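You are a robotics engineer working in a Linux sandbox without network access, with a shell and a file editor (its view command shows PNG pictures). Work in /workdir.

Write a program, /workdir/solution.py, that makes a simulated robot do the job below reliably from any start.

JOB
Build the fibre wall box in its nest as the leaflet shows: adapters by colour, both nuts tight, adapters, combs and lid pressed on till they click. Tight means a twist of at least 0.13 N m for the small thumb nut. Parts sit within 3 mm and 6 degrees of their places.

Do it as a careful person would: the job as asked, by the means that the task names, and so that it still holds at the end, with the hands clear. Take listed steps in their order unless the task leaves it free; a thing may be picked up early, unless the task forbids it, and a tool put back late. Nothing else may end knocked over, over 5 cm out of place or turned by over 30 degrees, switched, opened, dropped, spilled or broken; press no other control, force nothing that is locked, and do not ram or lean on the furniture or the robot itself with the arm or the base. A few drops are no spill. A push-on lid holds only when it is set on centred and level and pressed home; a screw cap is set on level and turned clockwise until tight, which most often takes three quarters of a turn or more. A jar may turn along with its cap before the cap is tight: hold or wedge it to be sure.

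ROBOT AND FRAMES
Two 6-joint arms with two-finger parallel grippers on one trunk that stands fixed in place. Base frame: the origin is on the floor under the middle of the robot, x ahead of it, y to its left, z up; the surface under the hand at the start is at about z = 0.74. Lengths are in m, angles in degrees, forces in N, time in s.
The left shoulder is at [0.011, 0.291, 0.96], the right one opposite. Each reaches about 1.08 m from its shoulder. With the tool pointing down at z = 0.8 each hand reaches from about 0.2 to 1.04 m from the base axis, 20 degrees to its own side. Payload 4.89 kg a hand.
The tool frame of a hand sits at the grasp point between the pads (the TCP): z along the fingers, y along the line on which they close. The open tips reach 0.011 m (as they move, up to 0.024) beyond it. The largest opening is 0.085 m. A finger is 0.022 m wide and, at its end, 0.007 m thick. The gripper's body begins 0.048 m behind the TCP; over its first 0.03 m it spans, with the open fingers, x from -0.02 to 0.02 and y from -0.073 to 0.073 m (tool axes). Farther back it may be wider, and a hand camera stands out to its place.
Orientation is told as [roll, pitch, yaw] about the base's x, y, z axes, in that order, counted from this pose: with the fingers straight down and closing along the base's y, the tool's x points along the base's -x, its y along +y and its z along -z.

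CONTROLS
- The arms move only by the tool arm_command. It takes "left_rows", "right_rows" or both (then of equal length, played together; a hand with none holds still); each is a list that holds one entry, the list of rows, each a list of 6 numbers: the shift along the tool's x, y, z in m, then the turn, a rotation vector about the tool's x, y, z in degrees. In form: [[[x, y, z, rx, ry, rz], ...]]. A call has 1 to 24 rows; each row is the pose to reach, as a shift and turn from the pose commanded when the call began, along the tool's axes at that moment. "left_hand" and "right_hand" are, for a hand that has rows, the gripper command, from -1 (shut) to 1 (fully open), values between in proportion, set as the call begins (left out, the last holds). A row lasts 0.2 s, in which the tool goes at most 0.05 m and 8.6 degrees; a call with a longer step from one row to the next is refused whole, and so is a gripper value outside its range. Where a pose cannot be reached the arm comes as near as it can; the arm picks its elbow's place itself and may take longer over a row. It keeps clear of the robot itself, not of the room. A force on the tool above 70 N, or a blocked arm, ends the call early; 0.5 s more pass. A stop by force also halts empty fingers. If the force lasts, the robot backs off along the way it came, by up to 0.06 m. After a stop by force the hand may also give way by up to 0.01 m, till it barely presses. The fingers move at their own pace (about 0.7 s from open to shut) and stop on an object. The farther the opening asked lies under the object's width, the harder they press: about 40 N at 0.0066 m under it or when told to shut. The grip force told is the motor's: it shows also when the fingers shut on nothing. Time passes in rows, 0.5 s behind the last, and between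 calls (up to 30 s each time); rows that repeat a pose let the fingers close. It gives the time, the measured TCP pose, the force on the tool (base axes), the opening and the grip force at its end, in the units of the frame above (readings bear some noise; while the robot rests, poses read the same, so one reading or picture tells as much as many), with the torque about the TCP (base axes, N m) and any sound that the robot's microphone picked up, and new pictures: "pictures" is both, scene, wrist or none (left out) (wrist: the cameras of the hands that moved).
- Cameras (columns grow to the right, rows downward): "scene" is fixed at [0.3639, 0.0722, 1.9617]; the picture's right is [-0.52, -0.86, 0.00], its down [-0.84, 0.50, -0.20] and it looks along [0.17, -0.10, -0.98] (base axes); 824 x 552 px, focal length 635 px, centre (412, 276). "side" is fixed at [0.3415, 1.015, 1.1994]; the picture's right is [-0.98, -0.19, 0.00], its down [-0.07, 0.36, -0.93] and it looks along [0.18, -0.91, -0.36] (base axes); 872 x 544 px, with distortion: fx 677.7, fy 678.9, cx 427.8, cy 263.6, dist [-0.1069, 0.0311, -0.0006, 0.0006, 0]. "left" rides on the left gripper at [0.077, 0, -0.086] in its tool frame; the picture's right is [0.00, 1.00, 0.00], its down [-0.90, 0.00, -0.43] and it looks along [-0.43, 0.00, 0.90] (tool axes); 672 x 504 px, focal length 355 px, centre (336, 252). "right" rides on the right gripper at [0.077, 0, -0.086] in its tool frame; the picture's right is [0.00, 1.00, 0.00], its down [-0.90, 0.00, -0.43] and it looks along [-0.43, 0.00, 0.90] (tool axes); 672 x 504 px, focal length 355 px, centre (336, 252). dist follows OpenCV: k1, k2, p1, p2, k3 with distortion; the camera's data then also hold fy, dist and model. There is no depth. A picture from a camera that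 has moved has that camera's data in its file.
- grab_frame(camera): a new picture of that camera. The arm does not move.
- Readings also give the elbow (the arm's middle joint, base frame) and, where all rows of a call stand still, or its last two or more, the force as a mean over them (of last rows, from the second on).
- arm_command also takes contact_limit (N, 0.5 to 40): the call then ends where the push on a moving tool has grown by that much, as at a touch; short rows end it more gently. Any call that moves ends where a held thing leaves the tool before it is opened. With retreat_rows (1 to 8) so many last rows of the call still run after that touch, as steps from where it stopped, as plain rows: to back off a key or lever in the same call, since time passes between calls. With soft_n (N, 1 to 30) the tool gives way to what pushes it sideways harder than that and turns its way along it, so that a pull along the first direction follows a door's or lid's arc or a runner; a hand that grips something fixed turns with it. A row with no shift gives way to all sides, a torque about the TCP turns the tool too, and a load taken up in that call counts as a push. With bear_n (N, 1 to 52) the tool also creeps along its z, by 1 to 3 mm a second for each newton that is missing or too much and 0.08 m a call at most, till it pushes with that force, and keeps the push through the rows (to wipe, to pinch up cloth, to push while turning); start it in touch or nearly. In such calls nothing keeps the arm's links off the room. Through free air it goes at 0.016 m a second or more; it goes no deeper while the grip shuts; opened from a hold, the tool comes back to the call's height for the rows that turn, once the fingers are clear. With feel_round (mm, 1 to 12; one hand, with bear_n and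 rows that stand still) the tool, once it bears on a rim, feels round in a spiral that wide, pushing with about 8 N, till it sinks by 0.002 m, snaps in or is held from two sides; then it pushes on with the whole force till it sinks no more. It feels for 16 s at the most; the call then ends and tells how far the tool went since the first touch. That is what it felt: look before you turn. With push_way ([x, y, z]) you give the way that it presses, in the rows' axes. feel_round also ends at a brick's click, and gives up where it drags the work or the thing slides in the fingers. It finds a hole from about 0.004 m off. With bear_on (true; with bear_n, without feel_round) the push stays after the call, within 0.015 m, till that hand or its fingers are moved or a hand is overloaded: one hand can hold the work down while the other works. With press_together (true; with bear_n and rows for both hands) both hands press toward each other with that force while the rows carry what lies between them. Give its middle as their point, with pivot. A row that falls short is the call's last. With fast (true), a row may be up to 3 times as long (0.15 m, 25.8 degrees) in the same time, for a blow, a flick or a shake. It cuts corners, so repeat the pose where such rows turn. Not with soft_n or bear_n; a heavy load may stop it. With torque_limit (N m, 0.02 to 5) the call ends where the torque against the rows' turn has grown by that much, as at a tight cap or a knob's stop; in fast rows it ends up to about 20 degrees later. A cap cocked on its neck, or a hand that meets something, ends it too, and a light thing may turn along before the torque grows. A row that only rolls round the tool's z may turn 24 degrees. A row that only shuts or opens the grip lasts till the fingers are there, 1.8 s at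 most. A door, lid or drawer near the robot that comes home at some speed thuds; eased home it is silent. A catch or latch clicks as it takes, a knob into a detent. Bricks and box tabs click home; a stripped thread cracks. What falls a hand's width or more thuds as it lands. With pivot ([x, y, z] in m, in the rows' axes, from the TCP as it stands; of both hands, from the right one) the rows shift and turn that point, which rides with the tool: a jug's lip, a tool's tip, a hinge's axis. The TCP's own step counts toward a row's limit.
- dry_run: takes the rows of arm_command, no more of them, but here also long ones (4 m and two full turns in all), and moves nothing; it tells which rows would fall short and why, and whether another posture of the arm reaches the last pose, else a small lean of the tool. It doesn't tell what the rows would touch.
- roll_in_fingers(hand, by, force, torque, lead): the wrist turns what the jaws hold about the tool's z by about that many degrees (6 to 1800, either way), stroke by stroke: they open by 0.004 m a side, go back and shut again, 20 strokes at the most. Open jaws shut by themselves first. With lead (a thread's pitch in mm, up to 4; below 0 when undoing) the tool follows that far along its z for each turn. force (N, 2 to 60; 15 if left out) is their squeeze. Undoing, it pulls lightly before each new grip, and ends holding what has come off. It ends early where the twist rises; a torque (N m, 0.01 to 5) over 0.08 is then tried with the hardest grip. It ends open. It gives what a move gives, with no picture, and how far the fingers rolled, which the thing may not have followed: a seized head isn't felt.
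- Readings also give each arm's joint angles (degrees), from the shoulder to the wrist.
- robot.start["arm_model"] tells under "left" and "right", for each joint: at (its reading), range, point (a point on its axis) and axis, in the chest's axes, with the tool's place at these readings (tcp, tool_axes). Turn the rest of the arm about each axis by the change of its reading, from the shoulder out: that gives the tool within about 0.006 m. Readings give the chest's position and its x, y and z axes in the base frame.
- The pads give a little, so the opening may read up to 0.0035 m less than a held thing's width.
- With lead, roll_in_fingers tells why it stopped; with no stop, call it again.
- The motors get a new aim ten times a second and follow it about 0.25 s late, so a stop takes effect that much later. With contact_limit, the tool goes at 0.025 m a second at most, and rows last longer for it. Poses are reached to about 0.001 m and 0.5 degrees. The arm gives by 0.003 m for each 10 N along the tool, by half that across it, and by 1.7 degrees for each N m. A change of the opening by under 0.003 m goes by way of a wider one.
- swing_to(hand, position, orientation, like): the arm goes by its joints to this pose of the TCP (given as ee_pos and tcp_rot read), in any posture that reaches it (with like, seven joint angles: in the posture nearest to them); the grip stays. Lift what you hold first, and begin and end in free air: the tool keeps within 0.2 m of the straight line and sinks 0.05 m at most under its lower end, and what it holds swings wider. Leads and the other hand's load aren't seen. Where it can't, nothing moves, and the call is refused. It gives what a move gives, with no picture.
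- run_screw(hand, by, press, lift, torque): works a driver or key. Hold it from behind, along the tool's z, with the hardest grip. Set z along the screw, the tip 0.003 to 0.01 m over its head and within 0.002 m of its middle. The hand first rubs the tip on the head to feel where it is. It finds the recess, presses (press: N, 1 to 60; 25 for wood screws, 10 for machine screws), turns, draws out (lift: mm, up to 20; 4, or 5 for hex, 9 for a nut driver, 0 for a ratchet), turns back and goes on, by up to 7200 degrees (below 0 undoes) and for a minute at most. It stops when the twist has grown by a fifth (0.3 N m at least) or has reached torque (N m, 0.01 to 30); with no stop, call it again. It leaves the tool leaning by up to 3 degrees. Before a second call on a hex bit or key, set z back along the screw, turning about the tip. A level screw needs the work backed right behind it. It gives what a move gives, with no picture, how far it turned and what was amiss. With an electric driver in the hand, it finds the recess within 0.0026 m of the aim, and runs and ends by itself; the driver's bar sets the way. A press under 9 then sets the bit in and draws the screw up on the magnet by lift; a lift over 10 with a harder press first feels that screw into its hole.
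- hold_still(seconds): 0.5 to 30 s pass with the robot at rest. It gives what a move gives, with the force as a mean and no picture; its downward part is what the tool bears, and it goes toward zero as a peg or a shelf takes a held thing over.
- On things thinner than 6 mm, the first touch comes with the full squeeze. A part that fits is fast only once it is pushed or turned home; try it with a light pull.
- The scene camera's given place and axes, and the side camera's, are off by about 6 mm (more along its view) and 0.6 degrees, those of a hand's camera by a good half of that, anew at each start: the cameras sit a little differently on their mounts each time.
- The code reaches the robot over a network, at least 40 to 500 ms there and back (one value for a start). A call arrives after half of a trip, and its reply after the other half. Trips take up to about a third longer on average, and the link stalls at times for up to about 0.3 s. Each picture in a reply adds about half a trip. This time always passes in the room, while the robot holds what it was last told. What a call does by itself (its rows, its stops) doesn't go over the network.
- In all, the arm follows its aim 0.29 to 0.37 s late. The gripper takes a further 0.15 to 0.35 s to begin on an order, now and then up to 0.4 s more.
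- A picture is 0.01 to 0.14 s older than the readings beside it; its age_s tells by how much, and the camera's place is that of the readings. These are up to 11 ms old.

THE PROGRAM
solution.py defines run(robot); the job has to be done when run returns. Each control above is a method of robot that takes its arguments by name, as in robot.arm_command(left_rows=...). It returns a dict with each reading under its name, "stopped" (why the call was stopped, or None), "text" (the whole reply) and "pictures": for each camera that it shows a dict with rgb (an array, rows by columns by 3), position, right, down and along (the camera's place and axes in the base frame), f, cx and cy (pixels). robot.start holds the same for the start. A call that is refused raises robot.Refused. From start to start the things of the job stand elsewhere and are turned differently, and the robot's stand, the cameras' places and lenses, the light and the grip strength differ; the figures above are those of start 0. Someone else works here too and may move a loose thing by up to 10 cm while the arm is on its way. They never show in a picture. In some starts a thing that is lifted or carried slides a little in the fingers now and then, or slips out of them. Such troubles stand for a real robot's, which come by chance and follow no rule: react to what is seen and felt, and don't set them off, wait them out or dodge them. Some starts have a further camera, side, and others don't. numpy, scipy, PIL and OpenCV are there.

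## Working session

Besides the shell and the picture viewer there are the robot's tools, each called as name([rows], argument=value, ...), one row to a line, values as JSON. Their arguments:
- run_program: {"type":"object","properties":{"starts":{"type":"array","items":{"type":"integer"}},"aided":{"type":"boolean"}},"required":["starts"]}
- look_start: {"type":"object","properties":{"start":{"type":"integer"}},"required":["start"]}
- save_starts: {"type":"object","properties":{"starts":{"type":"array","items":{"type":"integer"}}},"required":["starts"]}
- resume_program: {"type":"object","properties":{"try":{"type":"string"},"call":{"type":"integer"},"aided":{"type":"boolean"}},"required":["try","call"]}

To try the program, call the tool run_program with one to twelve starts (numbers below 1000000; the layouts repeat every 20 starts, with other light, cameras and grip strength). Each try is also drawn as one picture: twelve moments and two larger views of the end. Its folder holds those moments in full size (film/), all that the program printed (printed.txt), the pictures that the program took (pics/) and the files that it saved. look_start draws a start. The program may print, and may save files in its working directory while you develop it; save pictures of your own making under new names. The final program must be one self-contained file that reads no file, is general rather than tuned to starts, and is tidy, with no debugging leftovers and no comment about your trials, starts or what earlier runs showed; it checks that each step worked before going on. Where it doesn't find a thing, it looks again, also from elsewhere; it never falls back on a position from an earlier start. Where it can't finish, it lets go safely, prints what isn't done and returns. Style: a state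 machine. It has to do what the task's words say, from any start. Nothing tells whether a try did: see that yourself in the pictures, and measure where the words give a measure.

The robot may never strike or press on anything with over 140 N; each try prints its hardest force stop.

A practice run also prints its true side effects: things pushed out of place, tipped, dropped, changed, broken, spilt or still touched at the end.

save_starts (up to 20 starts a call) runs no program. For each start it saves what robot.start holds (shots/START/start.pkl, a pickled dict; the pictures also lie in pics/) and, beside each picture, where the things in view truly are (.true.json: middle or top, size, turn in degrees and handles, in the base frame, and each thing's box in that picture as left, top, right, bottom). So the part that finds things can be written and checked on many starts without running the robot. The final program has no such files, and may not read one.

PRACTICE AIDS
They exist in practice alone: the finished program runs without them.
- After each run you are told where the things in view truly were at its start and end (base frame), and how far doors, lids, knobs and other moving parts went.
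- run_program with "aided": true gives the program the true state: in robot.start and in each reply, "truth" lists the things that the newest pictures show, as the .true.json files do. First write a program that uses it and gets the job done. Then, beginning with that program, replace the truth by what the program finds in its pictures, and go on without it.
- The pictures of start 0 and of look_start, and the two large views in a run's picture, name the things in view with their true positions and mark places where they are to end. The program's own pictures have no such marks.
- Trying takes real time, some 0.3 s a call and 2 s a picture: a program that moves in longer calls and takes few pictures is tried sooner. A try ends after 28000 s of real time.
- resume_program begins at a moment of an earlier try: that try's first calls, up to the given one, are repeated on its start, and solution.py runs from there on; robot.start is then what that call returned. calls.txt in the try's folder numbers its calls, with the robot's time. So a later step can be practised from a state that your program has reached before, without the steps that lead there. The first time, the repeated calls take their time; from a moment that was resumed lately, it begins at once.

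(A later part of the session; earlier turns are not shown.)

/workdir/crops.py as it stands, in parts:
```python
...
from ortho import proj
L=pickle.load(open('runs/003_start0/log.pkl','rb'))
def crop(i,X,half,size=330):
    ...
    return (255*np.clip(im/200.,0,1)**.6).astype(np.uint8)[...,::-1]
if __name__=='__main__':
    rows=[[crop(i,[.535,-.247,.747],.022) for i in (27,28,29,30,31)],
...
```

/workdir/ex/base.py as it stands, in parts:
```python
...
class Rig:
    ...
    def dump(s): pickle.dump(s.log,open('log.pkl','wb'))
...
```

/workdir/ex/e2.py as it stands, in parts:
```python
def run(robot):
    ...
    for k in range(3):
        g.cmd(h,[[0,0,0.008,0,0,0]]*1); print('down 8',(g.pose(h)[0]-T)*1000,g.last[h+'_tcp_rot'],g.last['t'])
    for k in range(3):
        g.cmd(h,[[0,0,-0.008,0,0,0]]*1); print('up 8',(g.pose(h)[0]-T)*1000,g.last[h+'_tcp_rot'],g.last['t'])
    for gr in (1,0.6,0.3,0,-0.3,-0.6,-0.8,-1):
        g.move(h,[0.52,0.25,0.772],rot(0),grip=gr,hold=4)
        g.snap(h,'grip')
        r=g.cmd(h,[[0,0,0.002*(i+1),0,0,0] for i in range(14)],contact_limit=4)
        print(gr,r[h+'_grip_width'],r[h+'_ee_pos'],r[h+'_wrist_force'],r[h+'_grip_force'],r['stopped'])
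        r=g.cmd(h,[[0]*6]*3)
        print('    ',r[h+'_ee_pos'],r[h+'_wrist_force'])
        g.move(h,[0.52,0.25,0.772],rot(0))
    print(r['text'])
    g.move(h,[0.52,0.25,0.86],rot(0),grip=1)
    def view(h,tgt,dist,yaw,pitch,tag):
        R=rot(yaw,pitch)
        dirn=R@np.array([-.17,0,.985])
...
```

View /workdir/v/a.png

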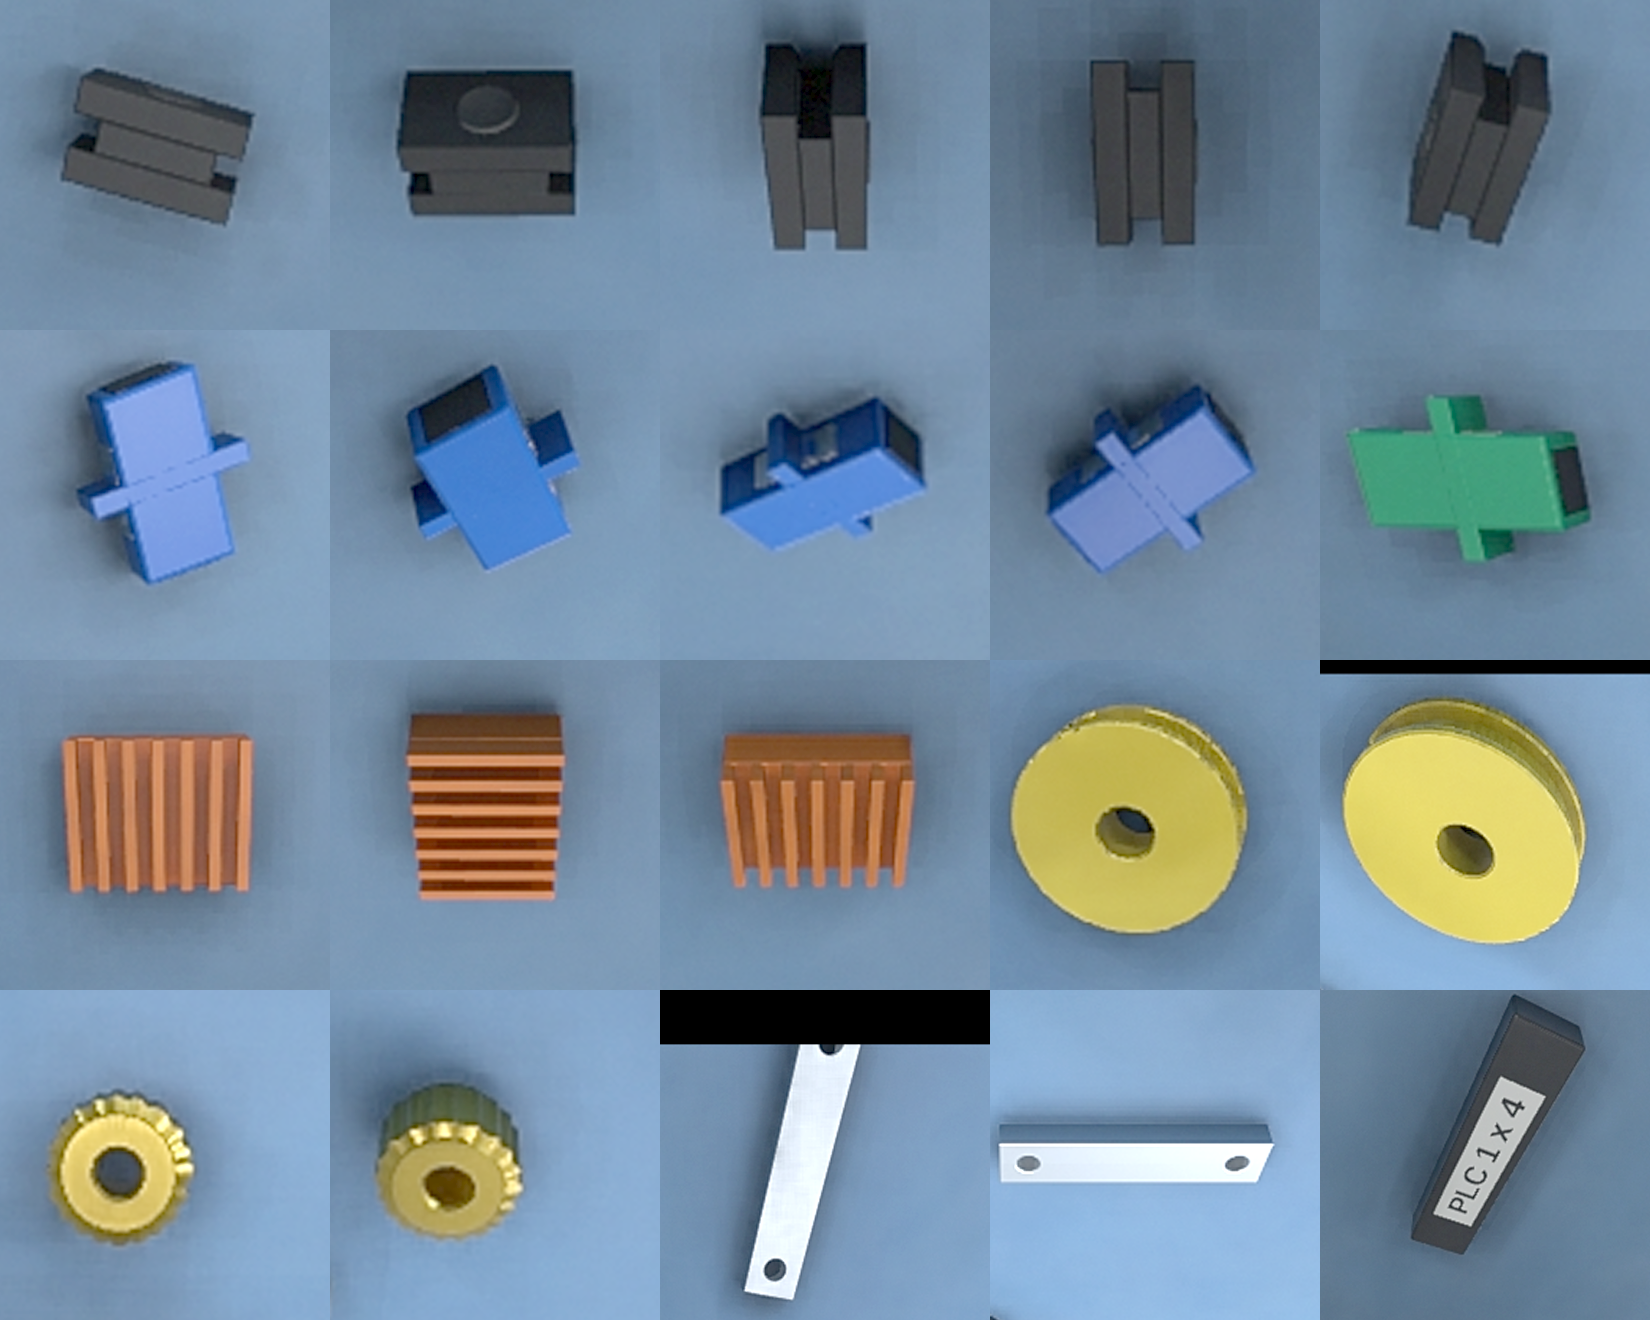

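View /workdir/v/b.png

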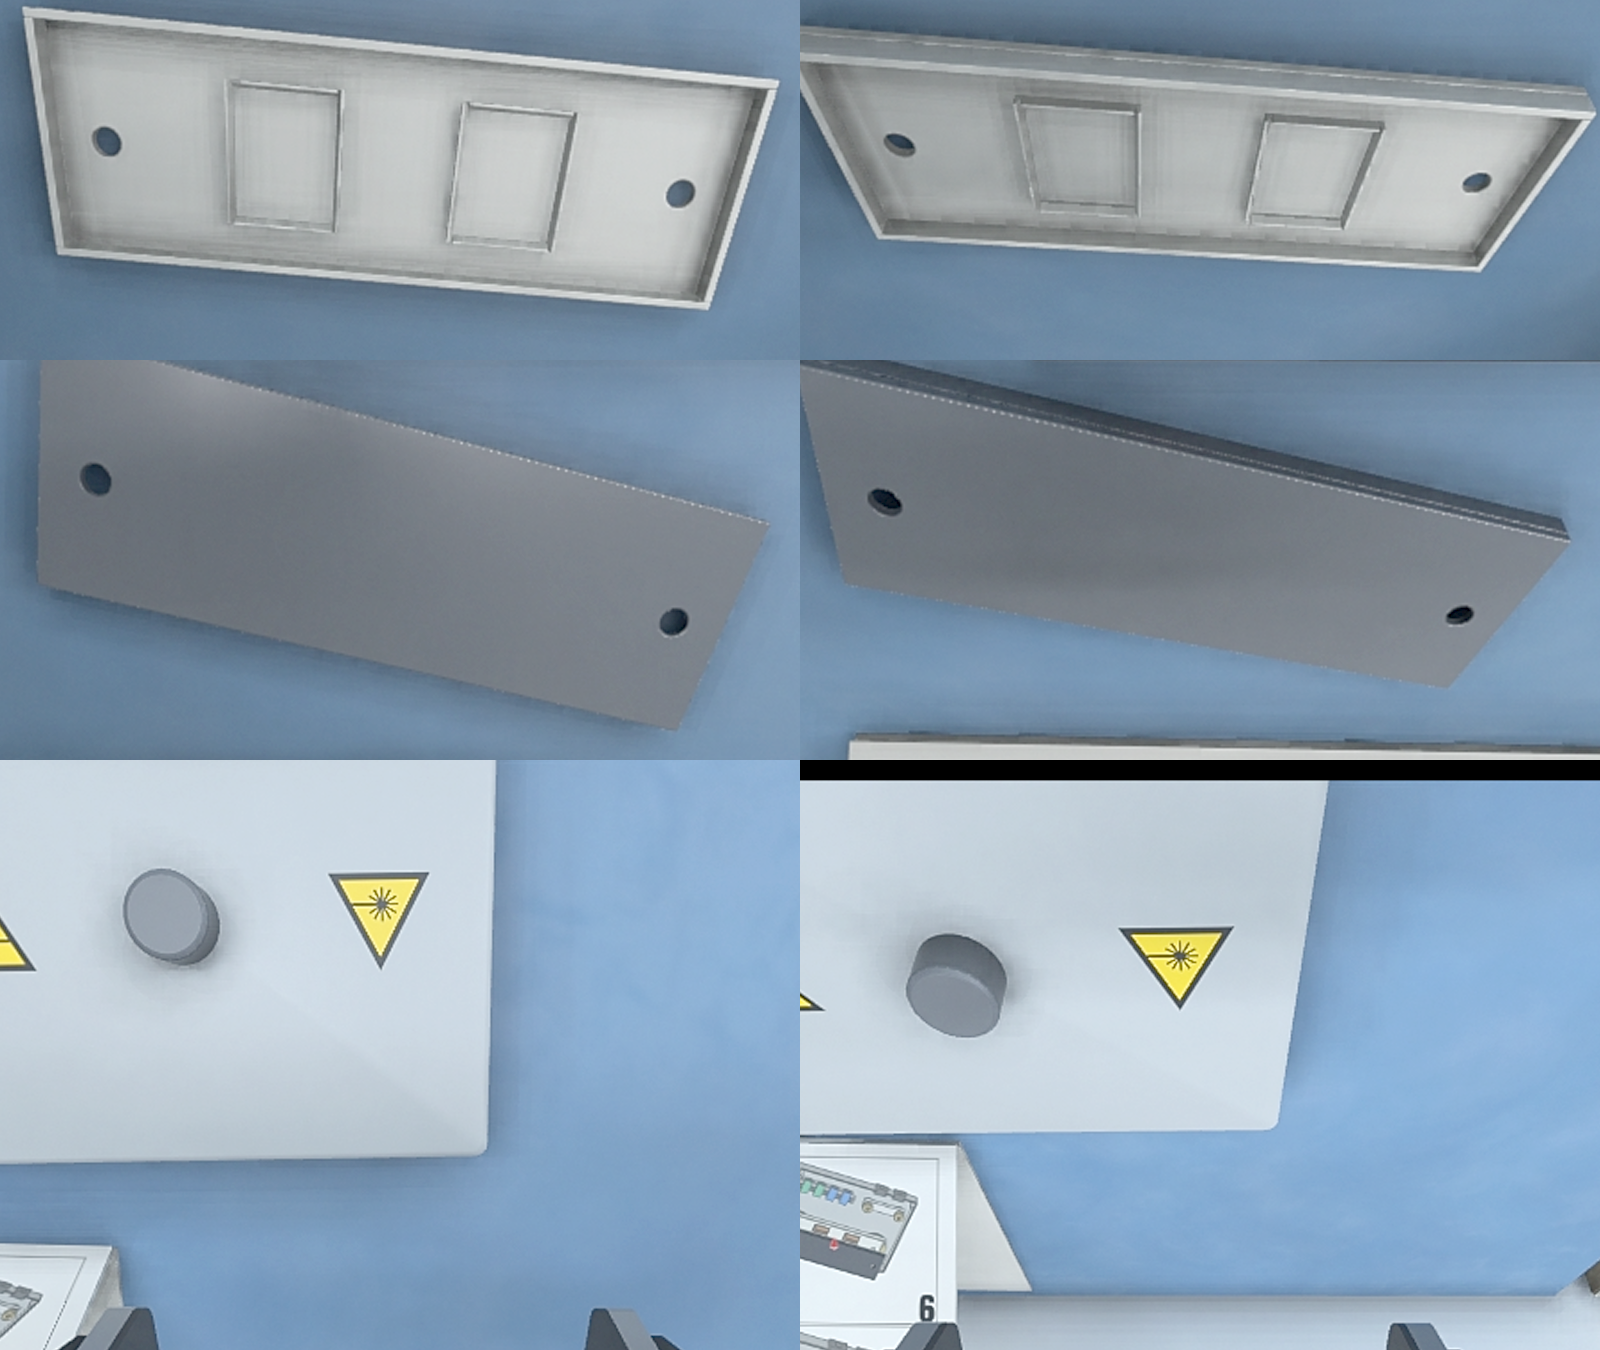

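```bash
cd /workdir; cat > ba0.py <<'E'
import pickle,numpy as np
from scipy.optimize import least_squares
from scipy.spatial.transform import Rotation as Rot
np.set_printoptions(precision=1,suppress=True,linewidth=200)
L=pickle.load(open('runs/002_start0/log.pkl','rb'))
V={'a':(6,0),'b':(7,800),'c':(12,0),'d':(13,800)}
P={'plateFR':dict(a=(162,69),c=(365,328)),'plateFL':dict(a=(1177,75),d=(981,1134)),
'orFRinner':dict(a=(199,215),c=(398,486)),'orFLinner':dict(a=(1140,220),d=(950,1293)),
'orFRout':dict(a=(167,92),c=(380,364)),'orFLout':dict(a=(1172,98),d=(966,1171)),
'orFRend':dict(a=(283,94),c=(513,365)),
'pockFR':dict(a=(538,529),b=(563,1128),c=(730,779)),'pockFL':dict(a=(803,530),b=(577,1387),d=(608,1583)),'pockBL':dict(a=(799,599),b=(501,1387)),'pockBR':dict(a=(541,598),b=(473,1129)),
'pegR':dict(a=(411,630),b=(474,1024)),
'studR':dict(a=(795,307),b=(815,1390),c=(1090,607),d=(533,1409)),'studL':dict(a=(1028,308),b=(799,1542),d=(803,1410)),
'bossR':dict(a=(783,294),c=(1047,562),d=(545,1363)),
'slot1R':dict(a=(815,156),c=(1121,441),d=(548,1241)),'slot1L':dict(a=(881,157),c=(1196,441),d=(625,1241)),'slot2R':dict(a=(956,157),c=(1283,442),d=(711,1242)),'slot2L':dict(a=(1021,158),d=(787,1242)),
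'fork0F':dict(a=(297,283),b=(872,906),c=(512,563)),'fork0B':dict(a=(303,314),b=(839,906),c=(515,593)),
'fork4F':dict(a=(674,284),b=(833,1282),c=(936,564),d=(404,1365)),'fork4B':dict(a=(673,316),b=(804,1282),c=(932,593),d=(407,1396)),
'guideFR':dict(a=(235,185),b=(987,874),c=(466,486)),'guideFL':dict(a=(1107,188),d=(880,1292)),
}
names=list(P)
def res(x):
    t=x[:3]; w=Rot.from_rotvec(np.radians(x[3:6])).as_matrix(); r=[]
    for k,n in enumerate(names):
        X=x[6+3*k:9+3*k]
        for v,uv in P[n].items():
            p=L[V[v][0]]['pic']; A=np.stack([p['right'],p['down'],p['along']],1)
            c=(A@w).T@(X-p['position']*1000-A@t)
            r+=[336+355.3*c[0]/c[2]-((uv[0]+.5)/2-.5),252+355.3*c[1]/c[2]-((uv[1]-V[v][1]+.5)/2-.5)]
    return np.r_[r,x[:3]/4,x[3:6]/.4]
s=least_squares(res,np.r_[np.zeros(6),np.tile([640,40,760],len(names))],loss='soft_l1')
print(s.x[:6].round(2).tolist(),np.std(s.fun))
for k,n in enumerate(names): print(n,s.x[6+3*k:9+3*k])
E
python3 ba0.py
```

```text
[3.65, -0.16, 0.25, 0.43, 0.46, -0.07] 0.3737963077360309
plateFR [544.8 -82.1 740. ]
plateFL [544.8 171.7 739.5]
orFRinner [578.  -76.9 749.2]
orFLinner [578.7 167.3 748. ]
orFRout [550.4 -76.6 749.2]
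orFLout [550.6 165.9 748.9]
orFRend [550.6 -49.1 748.8]
pockFR [670.    2.2 746.2]
pockFL [670.6  86.7 745.8]
pockBL [695.7  86.8 746.1]
pockBR [694.3   2.  748.3]
pegR [682.2 -27.1 783.6]
studR [597.6  74.7 767.6]
studL [597.5 132.3 768. ]
bossR [597.3  74.5 748.7]
slot1R [563.9  78.6 756.3]
slot1L [563.9  94.6 756.1]
slot2R [563.8 112.4 756.7]
slot2L [563.9 128.3 756.3]
fork0F [593.4 -51.4 757.2]
fork0B [601.2 -51.3 757.4]
fork4F [593.3  44.5 756.8]
fork4B [601.2  44.4 757.1]
guideFR [570.8 -57.  765.4]
guideFL [570.5 145.6 766.3]
```

```bash
cd /workdir; mkdir -p src; cat > src/a_geom.py <<'E'
import cv2
import numpy as np
from scipy import ndimage
from scipy.spatial.transform import Rotation


# ---------------------------------------------------------------- geometry

def turn(degrees):
    """Rotation matrix of a rotation vector given in degrees."""
    return Rotation.from_rotvec(np.asarray(degrees, float), degrees=True).as_matrix()


def wrap(angle, period=360.0):
    return (angle + period / 2) % period - period / 2


class Pose:
    """A rigid placement: position in mm and a rotation matrix."""

    def __init__(self, p=(0, 0, 0), r=None):
        self.p = np.array(p, float)
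        self.r = np.eye(3) if r is None else np.array(r, float)

    @staticmethod
    def flat(x, y, z, yaw=0.0):
        return Pose((x, y, z), turn((0, 0, yaw)))

    def __matmul__(self, other):
        return Pose(self.p + self.r @ other.p, self.r @ other.r)

    def __call__(self, points):
        return np.asarray(points, float) @ self.r.T + self.p

    def inv(self):
        return Pose(-self.r.T @ self.p, self.r.T)

    def shifted(self, dx=0.0, dy=0.0, dz=0.0):
        return Pose(self.p + (dx, dy, dz), self.r)

    def nudged(self, step):
        """Shifted by step[:3] and turned about its own origin by step[3:], in parent axes."""
        return Pose(self.p + step[:3], turn(step[3:]) @ self.r)

    def angle_to(self, other):
        return float(np.degrees(Rotation.from_matrix(self.r.T @ other.r).magnitude()))

    @property
    def yaw(self):
        """Heading of the y axis, counted from the parent's y axis."""
        return float(np.degrees(np.arctan2(-self.r[0, 1], self.r[1, 1])))

    @property
    def tilt(self):
        return float(np.degrees(np.arccos(min(1.0, abs(self.r[2, 2])))))


def block(x, y, size_x, size_y, z0, z1):
    return (x - size_x / 2, y - size_y / 2, z0, x + size_x / 2, y + size_y / 2, z1)


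def frame(x, y, size_x, size_y, wall, z0, z1):
    """Four walls with the given outer size."""
    return ([block(x + s * (size_x - wall) / 2, y, wall, size_y, z0, z1) for s in (-1, 1)]
            + [block(x, y + s * (size_y - wall) / 2, size_x, wall, z0, z1) for s in (-1, 1)])


class Shape:
    """A solid of axis-parallel blocks and upright cylinders (x, y, radius, z0, z1).

    Rings (x, y, radius, z) and lines (start, end) are further edges on its surface.
    """

    def __init__(self, blocks=(), cylinders=(), rings=(), lines=(), spacing=1.5):
        self.blocks = np.array(blocks, float).reshape(-1, 6)
        self.cylinders = np.array(cylinders, float).reshape(-1, 5)
        self.spacing = spacing
        points, tangents = [np.zeros((0, 3))], [np.zeros((0, 3))]

        def add_line(start, end):
            length = np.linalg.norm(end - start)
            count = int(length / max(spacing, np.sqrt(length * spacing / 25)))
            if count:
                share = (np.arange(count) + 0.75) / (count + 0.5)
                points.append(start + share[:, None] * (end - start))
                tangents.append(np.tile((end - start) / length, (count, 1)))

        def add_ring(x, y, radius, z):
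            a = np.linspace(0, 2 * np.pi, max(16, int(2 * np.pi * radius / spacing)), endpoint=False)
            points.append(np.stack([x + radius * np.cos(a), y + radius * np.sin(a), 0 * a + z], 1))
            tangents.append(np.stack([-np.sin(a), np.cos(a), 0 * a], 1))

        for b in self.blocks:
            for axis in range(3):
                for pick in ((0, 0), (0, 3), (3, 0), (3, 3)):
                    start = b[:3].copy()
                    for other, side in zip(((axis + 1) % 3, (axis + 2) % 3), pick):
                        start[other] = b[other + side]
                    end = start.copy()
                    end[axis] = b[axis + 3]
                    add_line(start, end)
        for x, y, radius, z0, z1 in self.cylinders:
            add_ring(x, y, radius, z0)
            add_ring(x, y, radius, z1)
        p, t = np.vstack(points), np.vstack(tangents)
        u = np.cross(t, np.where(abs(t[:, 2:]) > 0.5, [1.0, 0, 0], [0, 0, 1.0]))
        v = np.cross(t, u)
        filled = sum(self.contains(p + 0.1 * (a * u + b * v)).astype(int)
                     for a in (-1, 1) for b in (-1, 1))
        points, tangents = [p[filled == 1]], [t[filled == 1]]
        for ring in rings:
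            add_ring(*ring)
        for start, end in lines:
            add_line(np.array(start, float), np.array(end, float))
        self.points, self.tangents = np.vstack(points), np.vstack(tangents)
        corners = np.vstack(self.hulls())
        self.low, self.high = corners.min(0), corners.max(0)

    def hulls(self):
        """Corner points of each convex piece."""
        pieces = [np.array([[b[i], b[j], b[k]] for i in (0, 3) for j in (1, 4) for k in (2, 5)])
                  for b in self.blocks]
        a = np.linspace(0, 2 * np.pi, 24, endpoint=False)
        for x, y, radius, z0, z1 in self.cylinders:
            pieces.append(np.vstack([np.stack([x + radius * np.cos(a), y + radius * np.sin(a),
                                               0 * a + z], 1) for z in (z0, z1)]))
        return pieces

    def contains(self, p):
        q, c = p[:, None], self.cylinders
        in_block = ((q > self.blocks[:, :3]) & (q < self.blocks[:, 3:])).all(2).any(1)
        in_cylinder = ((np.hypot(q[..., 0] - c[:, 0], q[..., 1] - c[:, 1]) < c[:, 2])
                       & (q[..., 2] > c[:, 3]) & (q[..., 2] < c[:, 4])).any(1)
        return in_block | in_cylinder

    def hides(self, p, eye, grow=-0.05):
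        """Which of the points p lie behind this solid, seen from eye."""
        d = p - eye
        d[abs(d) < 1e-9] = 1e-9
        hidden = np.zeros(len(p), bool)
        for b in self.blocks:
            t0, t1 = (b[:3] - grow - eye) / d, (b[3:] + grow - eye) / d
            enter, leave = np.minimum(t0, t1).max(1), np.maximum(t0, t1).min(1)
            hidden |= (enter < leave) & (enter < 1) & (leave > 0)
        for x, y, radius, z0, z1 in self.cylinders:
            e = eye[:2] - (x, y)
            a, b = (d[:, :2] ** 2).sum(1), d[:, :2] @ e
            root = np.sqrt(np.maximum(b * b - a * (e @ e - (radius + grow) ** 2), 0))
            t0, t1 = (z0 - grow - eye[2]) / d[:, 2], (z1 + grow - eye[2]) / d[:, 2]
            enter = np.maximum((-b - root) / a, np.minimum(t0, t1))
            leave = np.minimum((-b + root) / a, np.maximum(t0, t1))
            hidden |= (enter < leave) & (enter < 1) & (leave > 0)
        return hidden

    def edges(self, eye):
        """Points and directions of the edges that can be seen from eye."""
        points, tangents = [self.points], [self.tangents]
        for x, y, radius, z0, z1 in self.cylinders:
            z = np.arange(z0 + 1, z1 - 0.9, self.spacing)
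            away = eye[:2] - (x, y)
            spread = np.arccos(min(1.0, radius / max(np.hypot(*away), 1e-6)))
            for a in np.arctan2(away[1], away[0]) + np.array([-spread, spread]):
                points.append(np.stack([0 * z + x + radius * np.cos(a),
                                        0 * z + y + radius * np.sin(a), z], 1))
                tangents.append(np.tile([0.0, 0, 1], (len(z), 1)))
        p, t = np.vstack(points), np.vstack(tangents)
        seen = ~self.hides(p, eye)
        return p[seen], t[seen]


# ---------------------------------------------------------------- the hand and its pictures

DOWN = np.diag([-1.0, 1.0, -1.0])
CAMERA_MOUNT = Pose((77, 0, -86), np.array([[0, 1, 0], [-0.9027, 0, -0.4303],
                                             [-0.4303, 0, 0.9027]]).T)
OPENINGS = (0.0, 9.0, 17.0, 29.4, 42.3, 55.2, 68.6, 85.2)
GRIP_COMMANDS = (-1.0, -0.8, -0.6, -0.3, 0.0, 0.3, 0.6, 1.0)
TIP_REACH = (24.0, 24.2, 24.2, 23.6, 22.0, 19.9, 16.7, 10.8)


def tip_reach(opening):
    """How far the finger tips stand beyond the TCP at this opening."""
    return float(np.interp(opening, OPENINGS, TIP_REACH))


def hand_shape(opening):
    """What of the gripper stands in its own camera's view, in the tool frame."""
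    tip, half = tip_reach(opening), opening / 2
    blocks = [block(0, 0, 66, 80, -80, -47)]
    for s in (-1, 1):
        blocks += [block(0, s * (half + 3.75), 22, 7.5, tip - 40, tip),
                   block(0, s * (half + 8), 15, 14, tip - 42, tip - 16),
                   block(0, s * (half + 8), 30, 17, tip - 55, tip - 38),
                   block(0, s * (half / 2 + 40), 40, 80 - half, -70, tip - 44)]
    return Shape(blocks, spacing=1000)


class View:
    """A picture with its camera. A hand's picture also knows the tool and its mount error."""

    def __init__(self, picture, mount_error=None, opening=0.0):
        self.rgb = np.ascontiguousarray(picture["rgb"])
        self.image = cv2.GaussianBlur(self.rgb.astype(np.float32), (0, 0), 0.6)
        axes = np.stack([picture["right"], picture["down"], picture["along"]], 1)
        self.told = Pose(np.asarray(picture["position"]) * 1000, Rotation.from_matrix(axes).as_matrix())
        self.focal = np.array([picture["f"], picture.get("fy", picture["f"])], float)
        self.centre = np.array([picture["cx"], picture["cy"]], float) - 0.5
        self.dist = np.array(picture["dist"], float) if "dist" in picture else None
        self.mount_error = mount_error
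        self.opening = opening
        self.hand = None if mount_error is None else hand_shape(opening)
        self.tool = self.told @ CAMERA_MOUNT.inv()

    @property
    def camera(self):
        return self.told if self.mount_error is None else self.told @ Pose().nudged(self.mount_error)

    def project(self, points):
        c = self.camera.inv()(points)
        xy = c[..., :2] / np.maximum(c[..., 2:], 1.0)
        if self.dist is not None:
            r2 = np.minimum((xy ** 2).sum(-1, keepdims=True), 1.5)
            xy = xy * (1 + self.dist[0] * r2 + self.dist[1] * r2 ** 2)
        return xy * self.focal + self.centre

    def on_plane(self, pixels, z):
        """The points at height z that these pixels show."""
        xy = seen = (np.asarray(pixels, float) - self.centre) / self.focal
        if self.dist is not None:
            for _ in range(5):
                r2 = (xy ** 2).sum(-1, keepdims=True)
                xy = seen / (1 + self.dist[0] * r2 + self.dist[1] * r2 ** 2)
        camera = self.camera
        ray = np.concatenate([xy, np.ones_like(xy[..., :1])], -1) @ camera.r.T
        return camera.p + ray * ((z - camera.p[2]) / np.minimum(ray[..., 2:], -1e-3))

    def shows(self, points, margin=4):
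        """Which points are inside the picture and not behind the hand."""
        uv = self.project(points)
        size = np.array(self.rgb.shape[1::-1])
        inside = ((uv > margin) & (uv < size - 1 - margin)).all(1)
        if self.hand is not None:
            to_tool = self.tool.inv()
            inside &= ~self.hand.hides(to_tool(points), to_tool(self.camera.p), grow=0.9)
        return inside

    def colours(self, pixels):
        uv = np.asarray(pixels, np.float32)
        flat = uv.reshape(len(uv), -1, 2)
        found = cv2.remap(self.image, flat[..., 0], flat[..., 1], cv2.INTER_LINEAR,
                          borderMode=cv2.BORDER_REPLICATE)
        return found.reshape(uv.shape[:-1] + (3,))

    def outline(self, shape, pose, others=()):
        """The shape's edges in sight: points in its own frame, pixels and pixel normals."""
        eye = self.camera.p
        p, t = shape.edges(pose.inv()(eye))
        world = pose(p)
        keep = self.shows(world)
        for other, place in others:
            back = place.inv()
            keep &= ~other.hides(back(world), back(eye), grow=0.3)
        uv = self.project(world)
        along = self.project(pose(p + t)) - uv
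        length = np.linalg.norm(along, axis=1)
        keep &= length > 0.35 * self.focal[0] / np.linalg.norm(world - eye, axis=1)
        along = along[keep] / length[keep, None]
        return p[keep], uv[keep], along[:, ::-1] * (1, -1)

    def find_edges(self, uv, normals, reach):
        """Offset to the nearest strong edge along each normal, and that edge's contrast."""
        steps = np.arange(-reach - 1, reach + 1.01, 0.5)
        across = normals[:, ::-1] * (1, -1)
        pixels = uv[:, None] + steps[:, None] * normals[:, None]
        profile = sum(self.colours(pixels + s * across[:, None]) for s in (-1, 0, 1)) / 3
        slope = np.linalg.norm(profile[:, 2:] - profile[:, :-2], axis=2)
        before, here, after = slope[:, :-2], slope[:, 1:-1], slope[:, 2:]
        at = steps[2:-2]
        merit = np.where((here >= before) & (here > after), np.sqrt(here), 0)
        merit = merit * np.exp(-0.8 * (at / reach) ** 2)
        rows, best = np.arange(len(uv)), merit.argmax(1)
        a, b, c = before[rows, best], here[rows, best], after[rows, best]
        offset = at[best] + 0.25 * np.clip((a - c) / np.minimum(a - 2 * b + c, -1e-6), -1, 1)
        level = profile[rows, best + 2].mean(1)
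        return offset, np.where(merit[rows, best] > 0, b / (level + 40), 0)
E
cat > dev.py <<'E'
import pickle,sys,glob,json,time
import numpy as np, cv2
np.set_printoptions(precision=2,suppress=True,linewidth=200)
def draw(v,items,k=2,gamma=True,roi=None):
    im=cv2.resize(v.rgb,None,fx=k,fy=k,interpolation=cv2.INTER_CUBIC)
    if gamma: im=(255*np.clip(im/220.,0,1)**.7).astype(np.uint8)
    im=np.ascontiguousarray(im[...,::-1]); U=[]
    for sh,pose in items:
        p,uv,n=v.outline(sh,pose); U.append(uv)
        for q in (uv+.5)*k-.5: cv2.circle(im,(int(q[0]*16),int(q[1]*16)),10,(0,0,255),-1,cv2.LINE_AA,4)
    if roi:
        c=((np.vstack(U).min(0)+np.vstack(U).max(0))/2*k) if len(roi)==2 else np.array(roi[2:])*k
        im=cv2.getRectSubPix(im,tuple(roi[:2]),(float(round(c[0])),float(round(c[1]))))
    return im
E
cat > fitmodel.py <<'E'
from dev import *
exec(open('src/a_geom.py').read())
def load(run,idx,errs):
    L=pickle.load(open(run+'/log.pkl','rb'))
    return [View(L[i]['pic'],errs[L[i]['h']],L[i]['last'][L[i]['h']+'_grip_width']*1000) for i in idx]
def fit(views,build,P,free,errs,fit_cam,reaches=(4,3,3,2,2,1.5,1.5,1.5),fitf=False):
    """P holds x,y,z,yaw and dims; shape change is measured by nearest sample."""
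    def pose(P): return Pose.flat(P['x'],P['y'],P['z'],P['yaw'])
    for reach in reaches:
        sh=build(P); Js=[];rs=[];ws=[]
        alt={k:build({**P,k:P[k]+.01}) for k in free if k not in('x','y','z','yaw')}
        for v in views:
            p,uv,n=v.outline(sh,pose(P))
            if len(p)<5: continue
            off,con=v.find_edges(uv,n,reach); cols=[]
            eye=pose(P).inv()(v.camera.p)
            for k in free:
                if k in alt:
                    from scipy.spatial import cKDTree
                    q=alt[k].edges(eye)[0]; d,i=cKDTree(q).query(p); q=np.where(d[:,None]<.1,q[i],p)
                    u=v.project(pose(P)(q))
                else: u=v.project(pose({**P,k:P[k]+.01})(p))
                cols.append(((u-uv)*n).sum(1)/.01)
            if fit_cam:
                for e in errs.values():
                    for j in range(6):
                        e[j]+=.01; cols.append(((v.project(pose(P)(p))-uv)*n).sum(1)/.01); e[j]-=.01
            if fitf: cols.append(((uv-v.centre)*n).sum(1)/355)
            Js.append(np.stack(cols,1)); rs.append(off); ws.append(np.clip((con-.02)/.08,0,1))
        J,r,w0=np.vstack(Js),np.concatenate(rs),np.concatenate(ws); x=np.zeros(J.shape[1])
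        for _ in range(6):
            w=w0/(1+((r-J@x)/(reach/4))**2)
            H=J.T@(J*w[:,None])+np.eye(len(x))*.3; x=np.linalg.solve(H,J.T@(w*r))
        for k,d in zip(free,x): P[k]+=d
        if fit_cam:
            for i,e in enumerate(errs.values()): e+=x[len(free)+6*i:][:6]
        if fitf:
            for v in views: v.focal+=x[-1]
    res=r-J@x; sd=np.sqrt(np.diag(np.linalg.inv(H)))*.4
    print('n',len(r),'med',np.median(abs(res[w0>.5])),views[0].focal,{k:e.round(2) for k,e in errs.items()})
    print(', '.join(f'{k}={P[k]:.2f}'+(f'(?{s:.2f})' if s>.08 else '') for k,s in zip(free,sd)))
    return sh,pose(P)
def box_build(P):
    g=P.get; B=[block(0,0,g('px'),g('py'),0,g('pz')),block(0,0,g('bx'),g('by'),g('pz'),g('fl'))]
    fl,top,w=g('fl'),g('top'),g('w'); hx,hy=g('bx')/2,g('by')/2
    B+=[block(hx-w/2,0,w,2*hy-10,fl,top)]+[block(0,s*(hy-w/2),2*hx-10,w,fl,top) for s in(-1,1)]
    ys=[-hy+5,g('s1')-g('sw')/2,g('s1')+g('sw')/2,g('s2')-g('sw')/2,g('s2')+g('sw')/2,hy-5]
    B+=[block(-hx+w/2,(a+b)/2,w,b-a,fl,top) for a,b in zip(ys[::2],ys[1::2])]
    for sx in(-1,1):
        for sy in(-1,1):
            B+=[block(sx*(g('ox')-g('ow')/2)+g('nx'),sy*(g('oy')-g('ol')/2)+g('ny'),g('ow'),g('ol'),g('pz'),g('oz')),block(sx*(g('ox')-g('ol')/2)+g('nx'),sy*(g('oy')-g('ow')/2)+g('ny'),g('ol'),g('ow'),g('pz'),g('oz'))]
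    B+=frame(g('kx'),0,g('ka'),g('kb'),g('kw'),fl,g('kz'))
    B+=[block(g('fx'),g('fy')-2*g('fp'),g('ra'),g('rb'),fl,g('rz'))]
    for i in range(5):
        for s in(-1,1): B+=[block(g('fx')+s*(g('gap')+g('ft'))/2,g('fy')-i*g('fp'),g('ft'),g('fw'),fl,g('fz'))]
    C=[]
    for s in(-1,1): C+=[(g('gx'),s*g('gy'),g('gr1'),fl,g('gz1')),(g('gx'),s*g('gy'),g('gr2'),fl,g('gz2'))]
    for y in(g('t1'),g('t2')): C+=[(g('tx'),y,g('tr1'),fl,g('tz1')),(g('tx'),y,g('tr2'),fl,g('tz2'))]
    return Shape(B,C)
if __name__=='__main__':
    errs={'left':np.array([3.65,-.16,.25,.43,.46,-.07]),'right':np.zeros(6)}
    views=load('runs/002_start0',range(6,16),errs)+load('runs/003_start0',range(15,24),errs)
    P=dict(x=647.3,y=44.6,z=740,yaw=0,px=204,py=254,pz=3,bx=170,by=220,fl=6,top=17,w=3,s1=42,s2=76,sw=16,ox=97,oy=122,ow=12,ol=28,oz=10,nx=0,ny=0,
      kx=35,ka=25,kb=85,kw=2,kz=8,fx=-50,fy=0,fp=24,ra=16,rb=96,rz=8,gap=4,ft=4,fw=10,fz=17,gx=35,gy=71,gr1=5,gz1=18,gr2=3,gz2=41,t1=30,t2=88,tx=-50,tr1=6,tz1=10,tr2=2.5,tz2=28)
    fit(views,box_build,P,['x','y','yaw','px','py','ox','oy','oz','top','bx','by'],errs,True,(4,3,2,2))
    sh,pose=fit(views,box_build,P,[k for k in P if k!='z'],errs,True)
    pickle.dump((P,errs),open('boxP.pkl','wb'))
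    cv2.imwrite('v/a.png',np.vstack([draw(views[i],[(sh,pose)],3,roi=r) for i,r in((7,(1600,620,260,245)),(12,(1600,900,330,170)))]))
E
time python3 fitmodel.py
```

```text
n 28503 med 0.5470620393005251 [355.3 355.3] {'left': array([ 3.86, -0.65, -2.35,  0.17,  0.45, -0.13]), 'right': array([0., 0., 0., 0., 0., 0.])}
x=646.91, y=44.75, yaw=-0.01, px=203.76, py=253.67, ox=96.87, oy=121.82, oz=11.33, top=18.63, bx=170.01, by=220.11
n 24011 med 0.2841313225604003 [355.3 355.3] {'left': array([ 3.53,  1.13, -6.1 ,  0.15,  0.51, -0.15]), 'right': array([-0., -0., -0., -0., -0., -0.])}
x=646.95, y=44.64, yaw=0.03, px=205.74, py=255.73, pz=5.19, bx=169.89, by=219.82, fl=9.89, top=23.06, w=3.02, s1=41.93, s2=75.94, sw=15.83, ox=96.82, oy=121.80, ow=11.46, ol=27.54, oz=15.38, nx=0.01, ny=0.05, kx=35.90(?0.73), ka=23.46(?0.73), kb=84.68(?0.73), kw=0.93(?0.73), kz=9.01(?0.73), fx=-49.67, fy=0.10, fp=24.12, ra=15.39, rb=96.18(?0.11), rz=10.09, gap=2.38, ft=4.37, fw=9.47, fz=20.37, gx=36.01, gy=71.99, gr1=4.98, gz1=18.97, gr2=2.96, gz2=44.46, t1=29.93, t2=87.89, tx=-49.92, tr1=5.88, tz1=15.93, tr2=2.47, tz2=33.56
real	2m47.132s
user	2m48.334s
sys	0m0.796s
```

View /workdir/v/a.png

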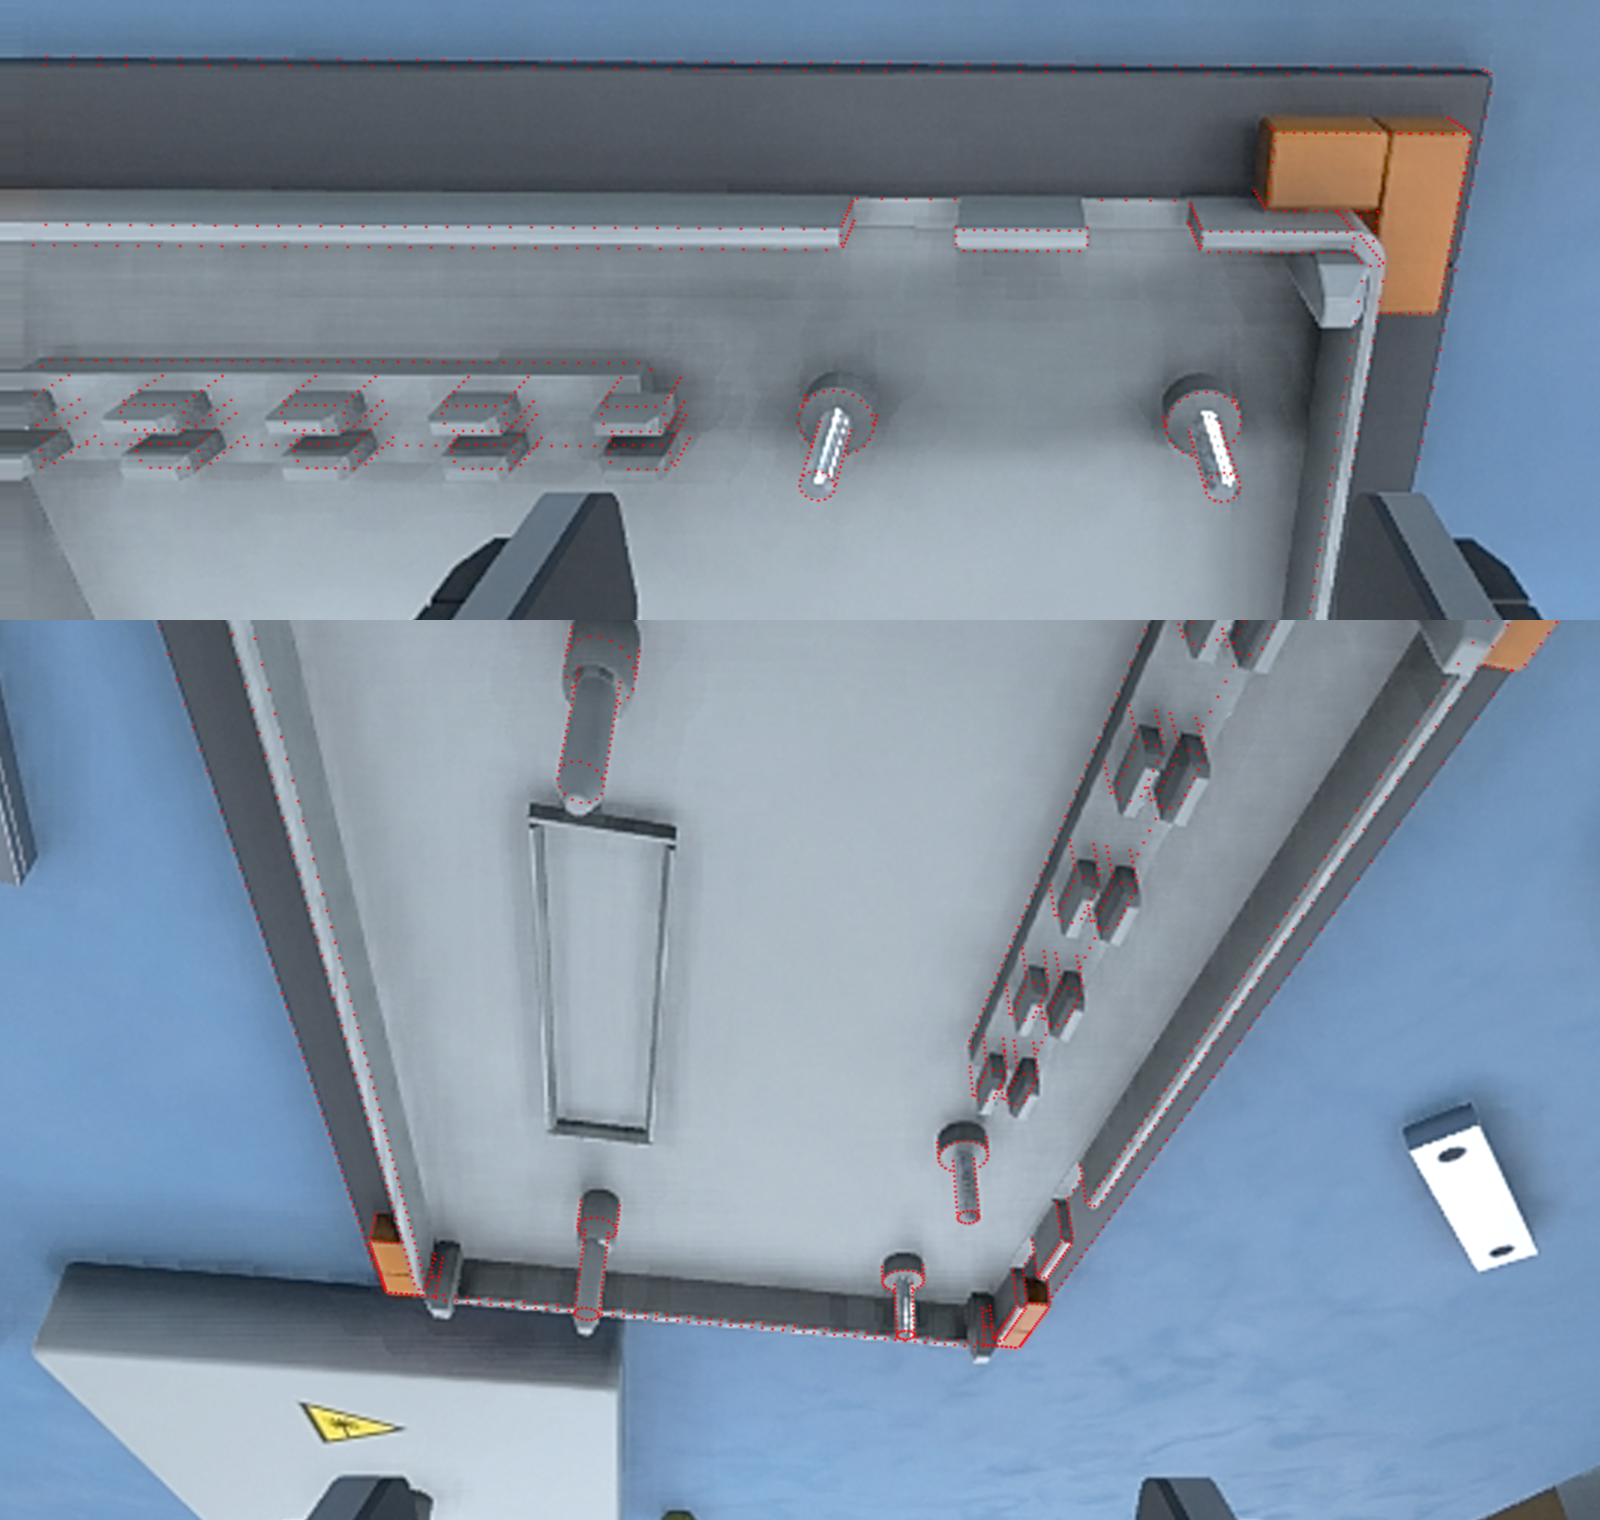

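```bash
cd /workdir; cat > fit2.py <<'E'
from fitmodel import *
P,errs=pickle.load(open('boxP.pkl','rb'))
views=load('runs/002_start0',[6,7,11,12,13,14],errs)+load('runs/003_start0',[15,16,17,19,20,22],errs)
P.update(pz=6,fl=9.2,kx=36,ka=25,kb=85,kw=1.5,kz=13,fx=-50,fy=0,fp=24,ra=16,rb=96,rz=14,gap=4.6,ft=3.4,fw=10,fz=23,gz1=23,px=206,py=256)
sh,pose=fit(views,box_build,P,['x','y','yaw','pz','fl','top','oz','px','py','kx','ka','kb','kw','kz','fx','fy','ra','rz','gap','ft','fw','fz','gz1','tz1'],errs,True,(3,2,2,1.5,1.5),fitf=False)
errs['right']=np.array([0,0,0,0,0,0.])
vr=load('runs/003_start0',range(45,49),errs)
fit(vr,box_build,P,[],errs,True,(14,10,8,6,4,3,2,2,1.5))
fit(views+vr,box_build,dict(P),['x','y','yaw','z'],errs,True,(2,1.5,1.5),fitf=True)
pickle.dump((P,errs),open('boxP2.pkl','wb'))
cv2.imwrite('v/a.png',np.vstack([draw(views[i],[(sh,pose)],5,roi=r) for i,r in((3,(1600,400,370,280)),(8,(1600,700,340,150)))]))
E
time python3 fit2.py
```

```text
n 14861 med 0.25479270672622834 [355.3 355.3] {'left': array([ 3.57,  1.24, -6.31,  0.15,  0.49, -0.15]), 'right': array([0., 0., 0., 0., 0., 0.])}
x=646.95, y=44.60, yaw=0.01, pz=5.46, fl=10.11, top=23.27, oz=15.60, px=205.64, py=255.70, kx=36.15(?0.73), ka=24.02(?0.73), kb=84.06(?0.73), kw=0.07(?0.73), kz=13.26(?0.73), fx=-49.98, fy=-0.08, ra=15.73, rz=15.72, gap=3.91, ft=2.98, fw=10.02, fz=23.60, gz1=24.79, tz1=16.09
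n 4361 med 0.5098263724038513 [355.3 355.3] {'left': array([ 3.57,  1.24, -6.31,  0.15,  0.49, -0.15]), 'right': array([ 2.85,  1.79,  0.57, -0.16, -0.53, -0.28])}

n 19211 med 0.306212361407473 [355.47 355.47] {'left': array([ 3.61,  1.26, -6.49,  0.13,  0.49, -0.16]), 'right': array([ 2.65,  1.8 ,  0.38, -0.18, -0.48, -0.25])}
x=646.95, y=44.65, yaw=0.03, z=740.12
real	0m39.749s
user	0m39.787s
sys	0m1.088s
```

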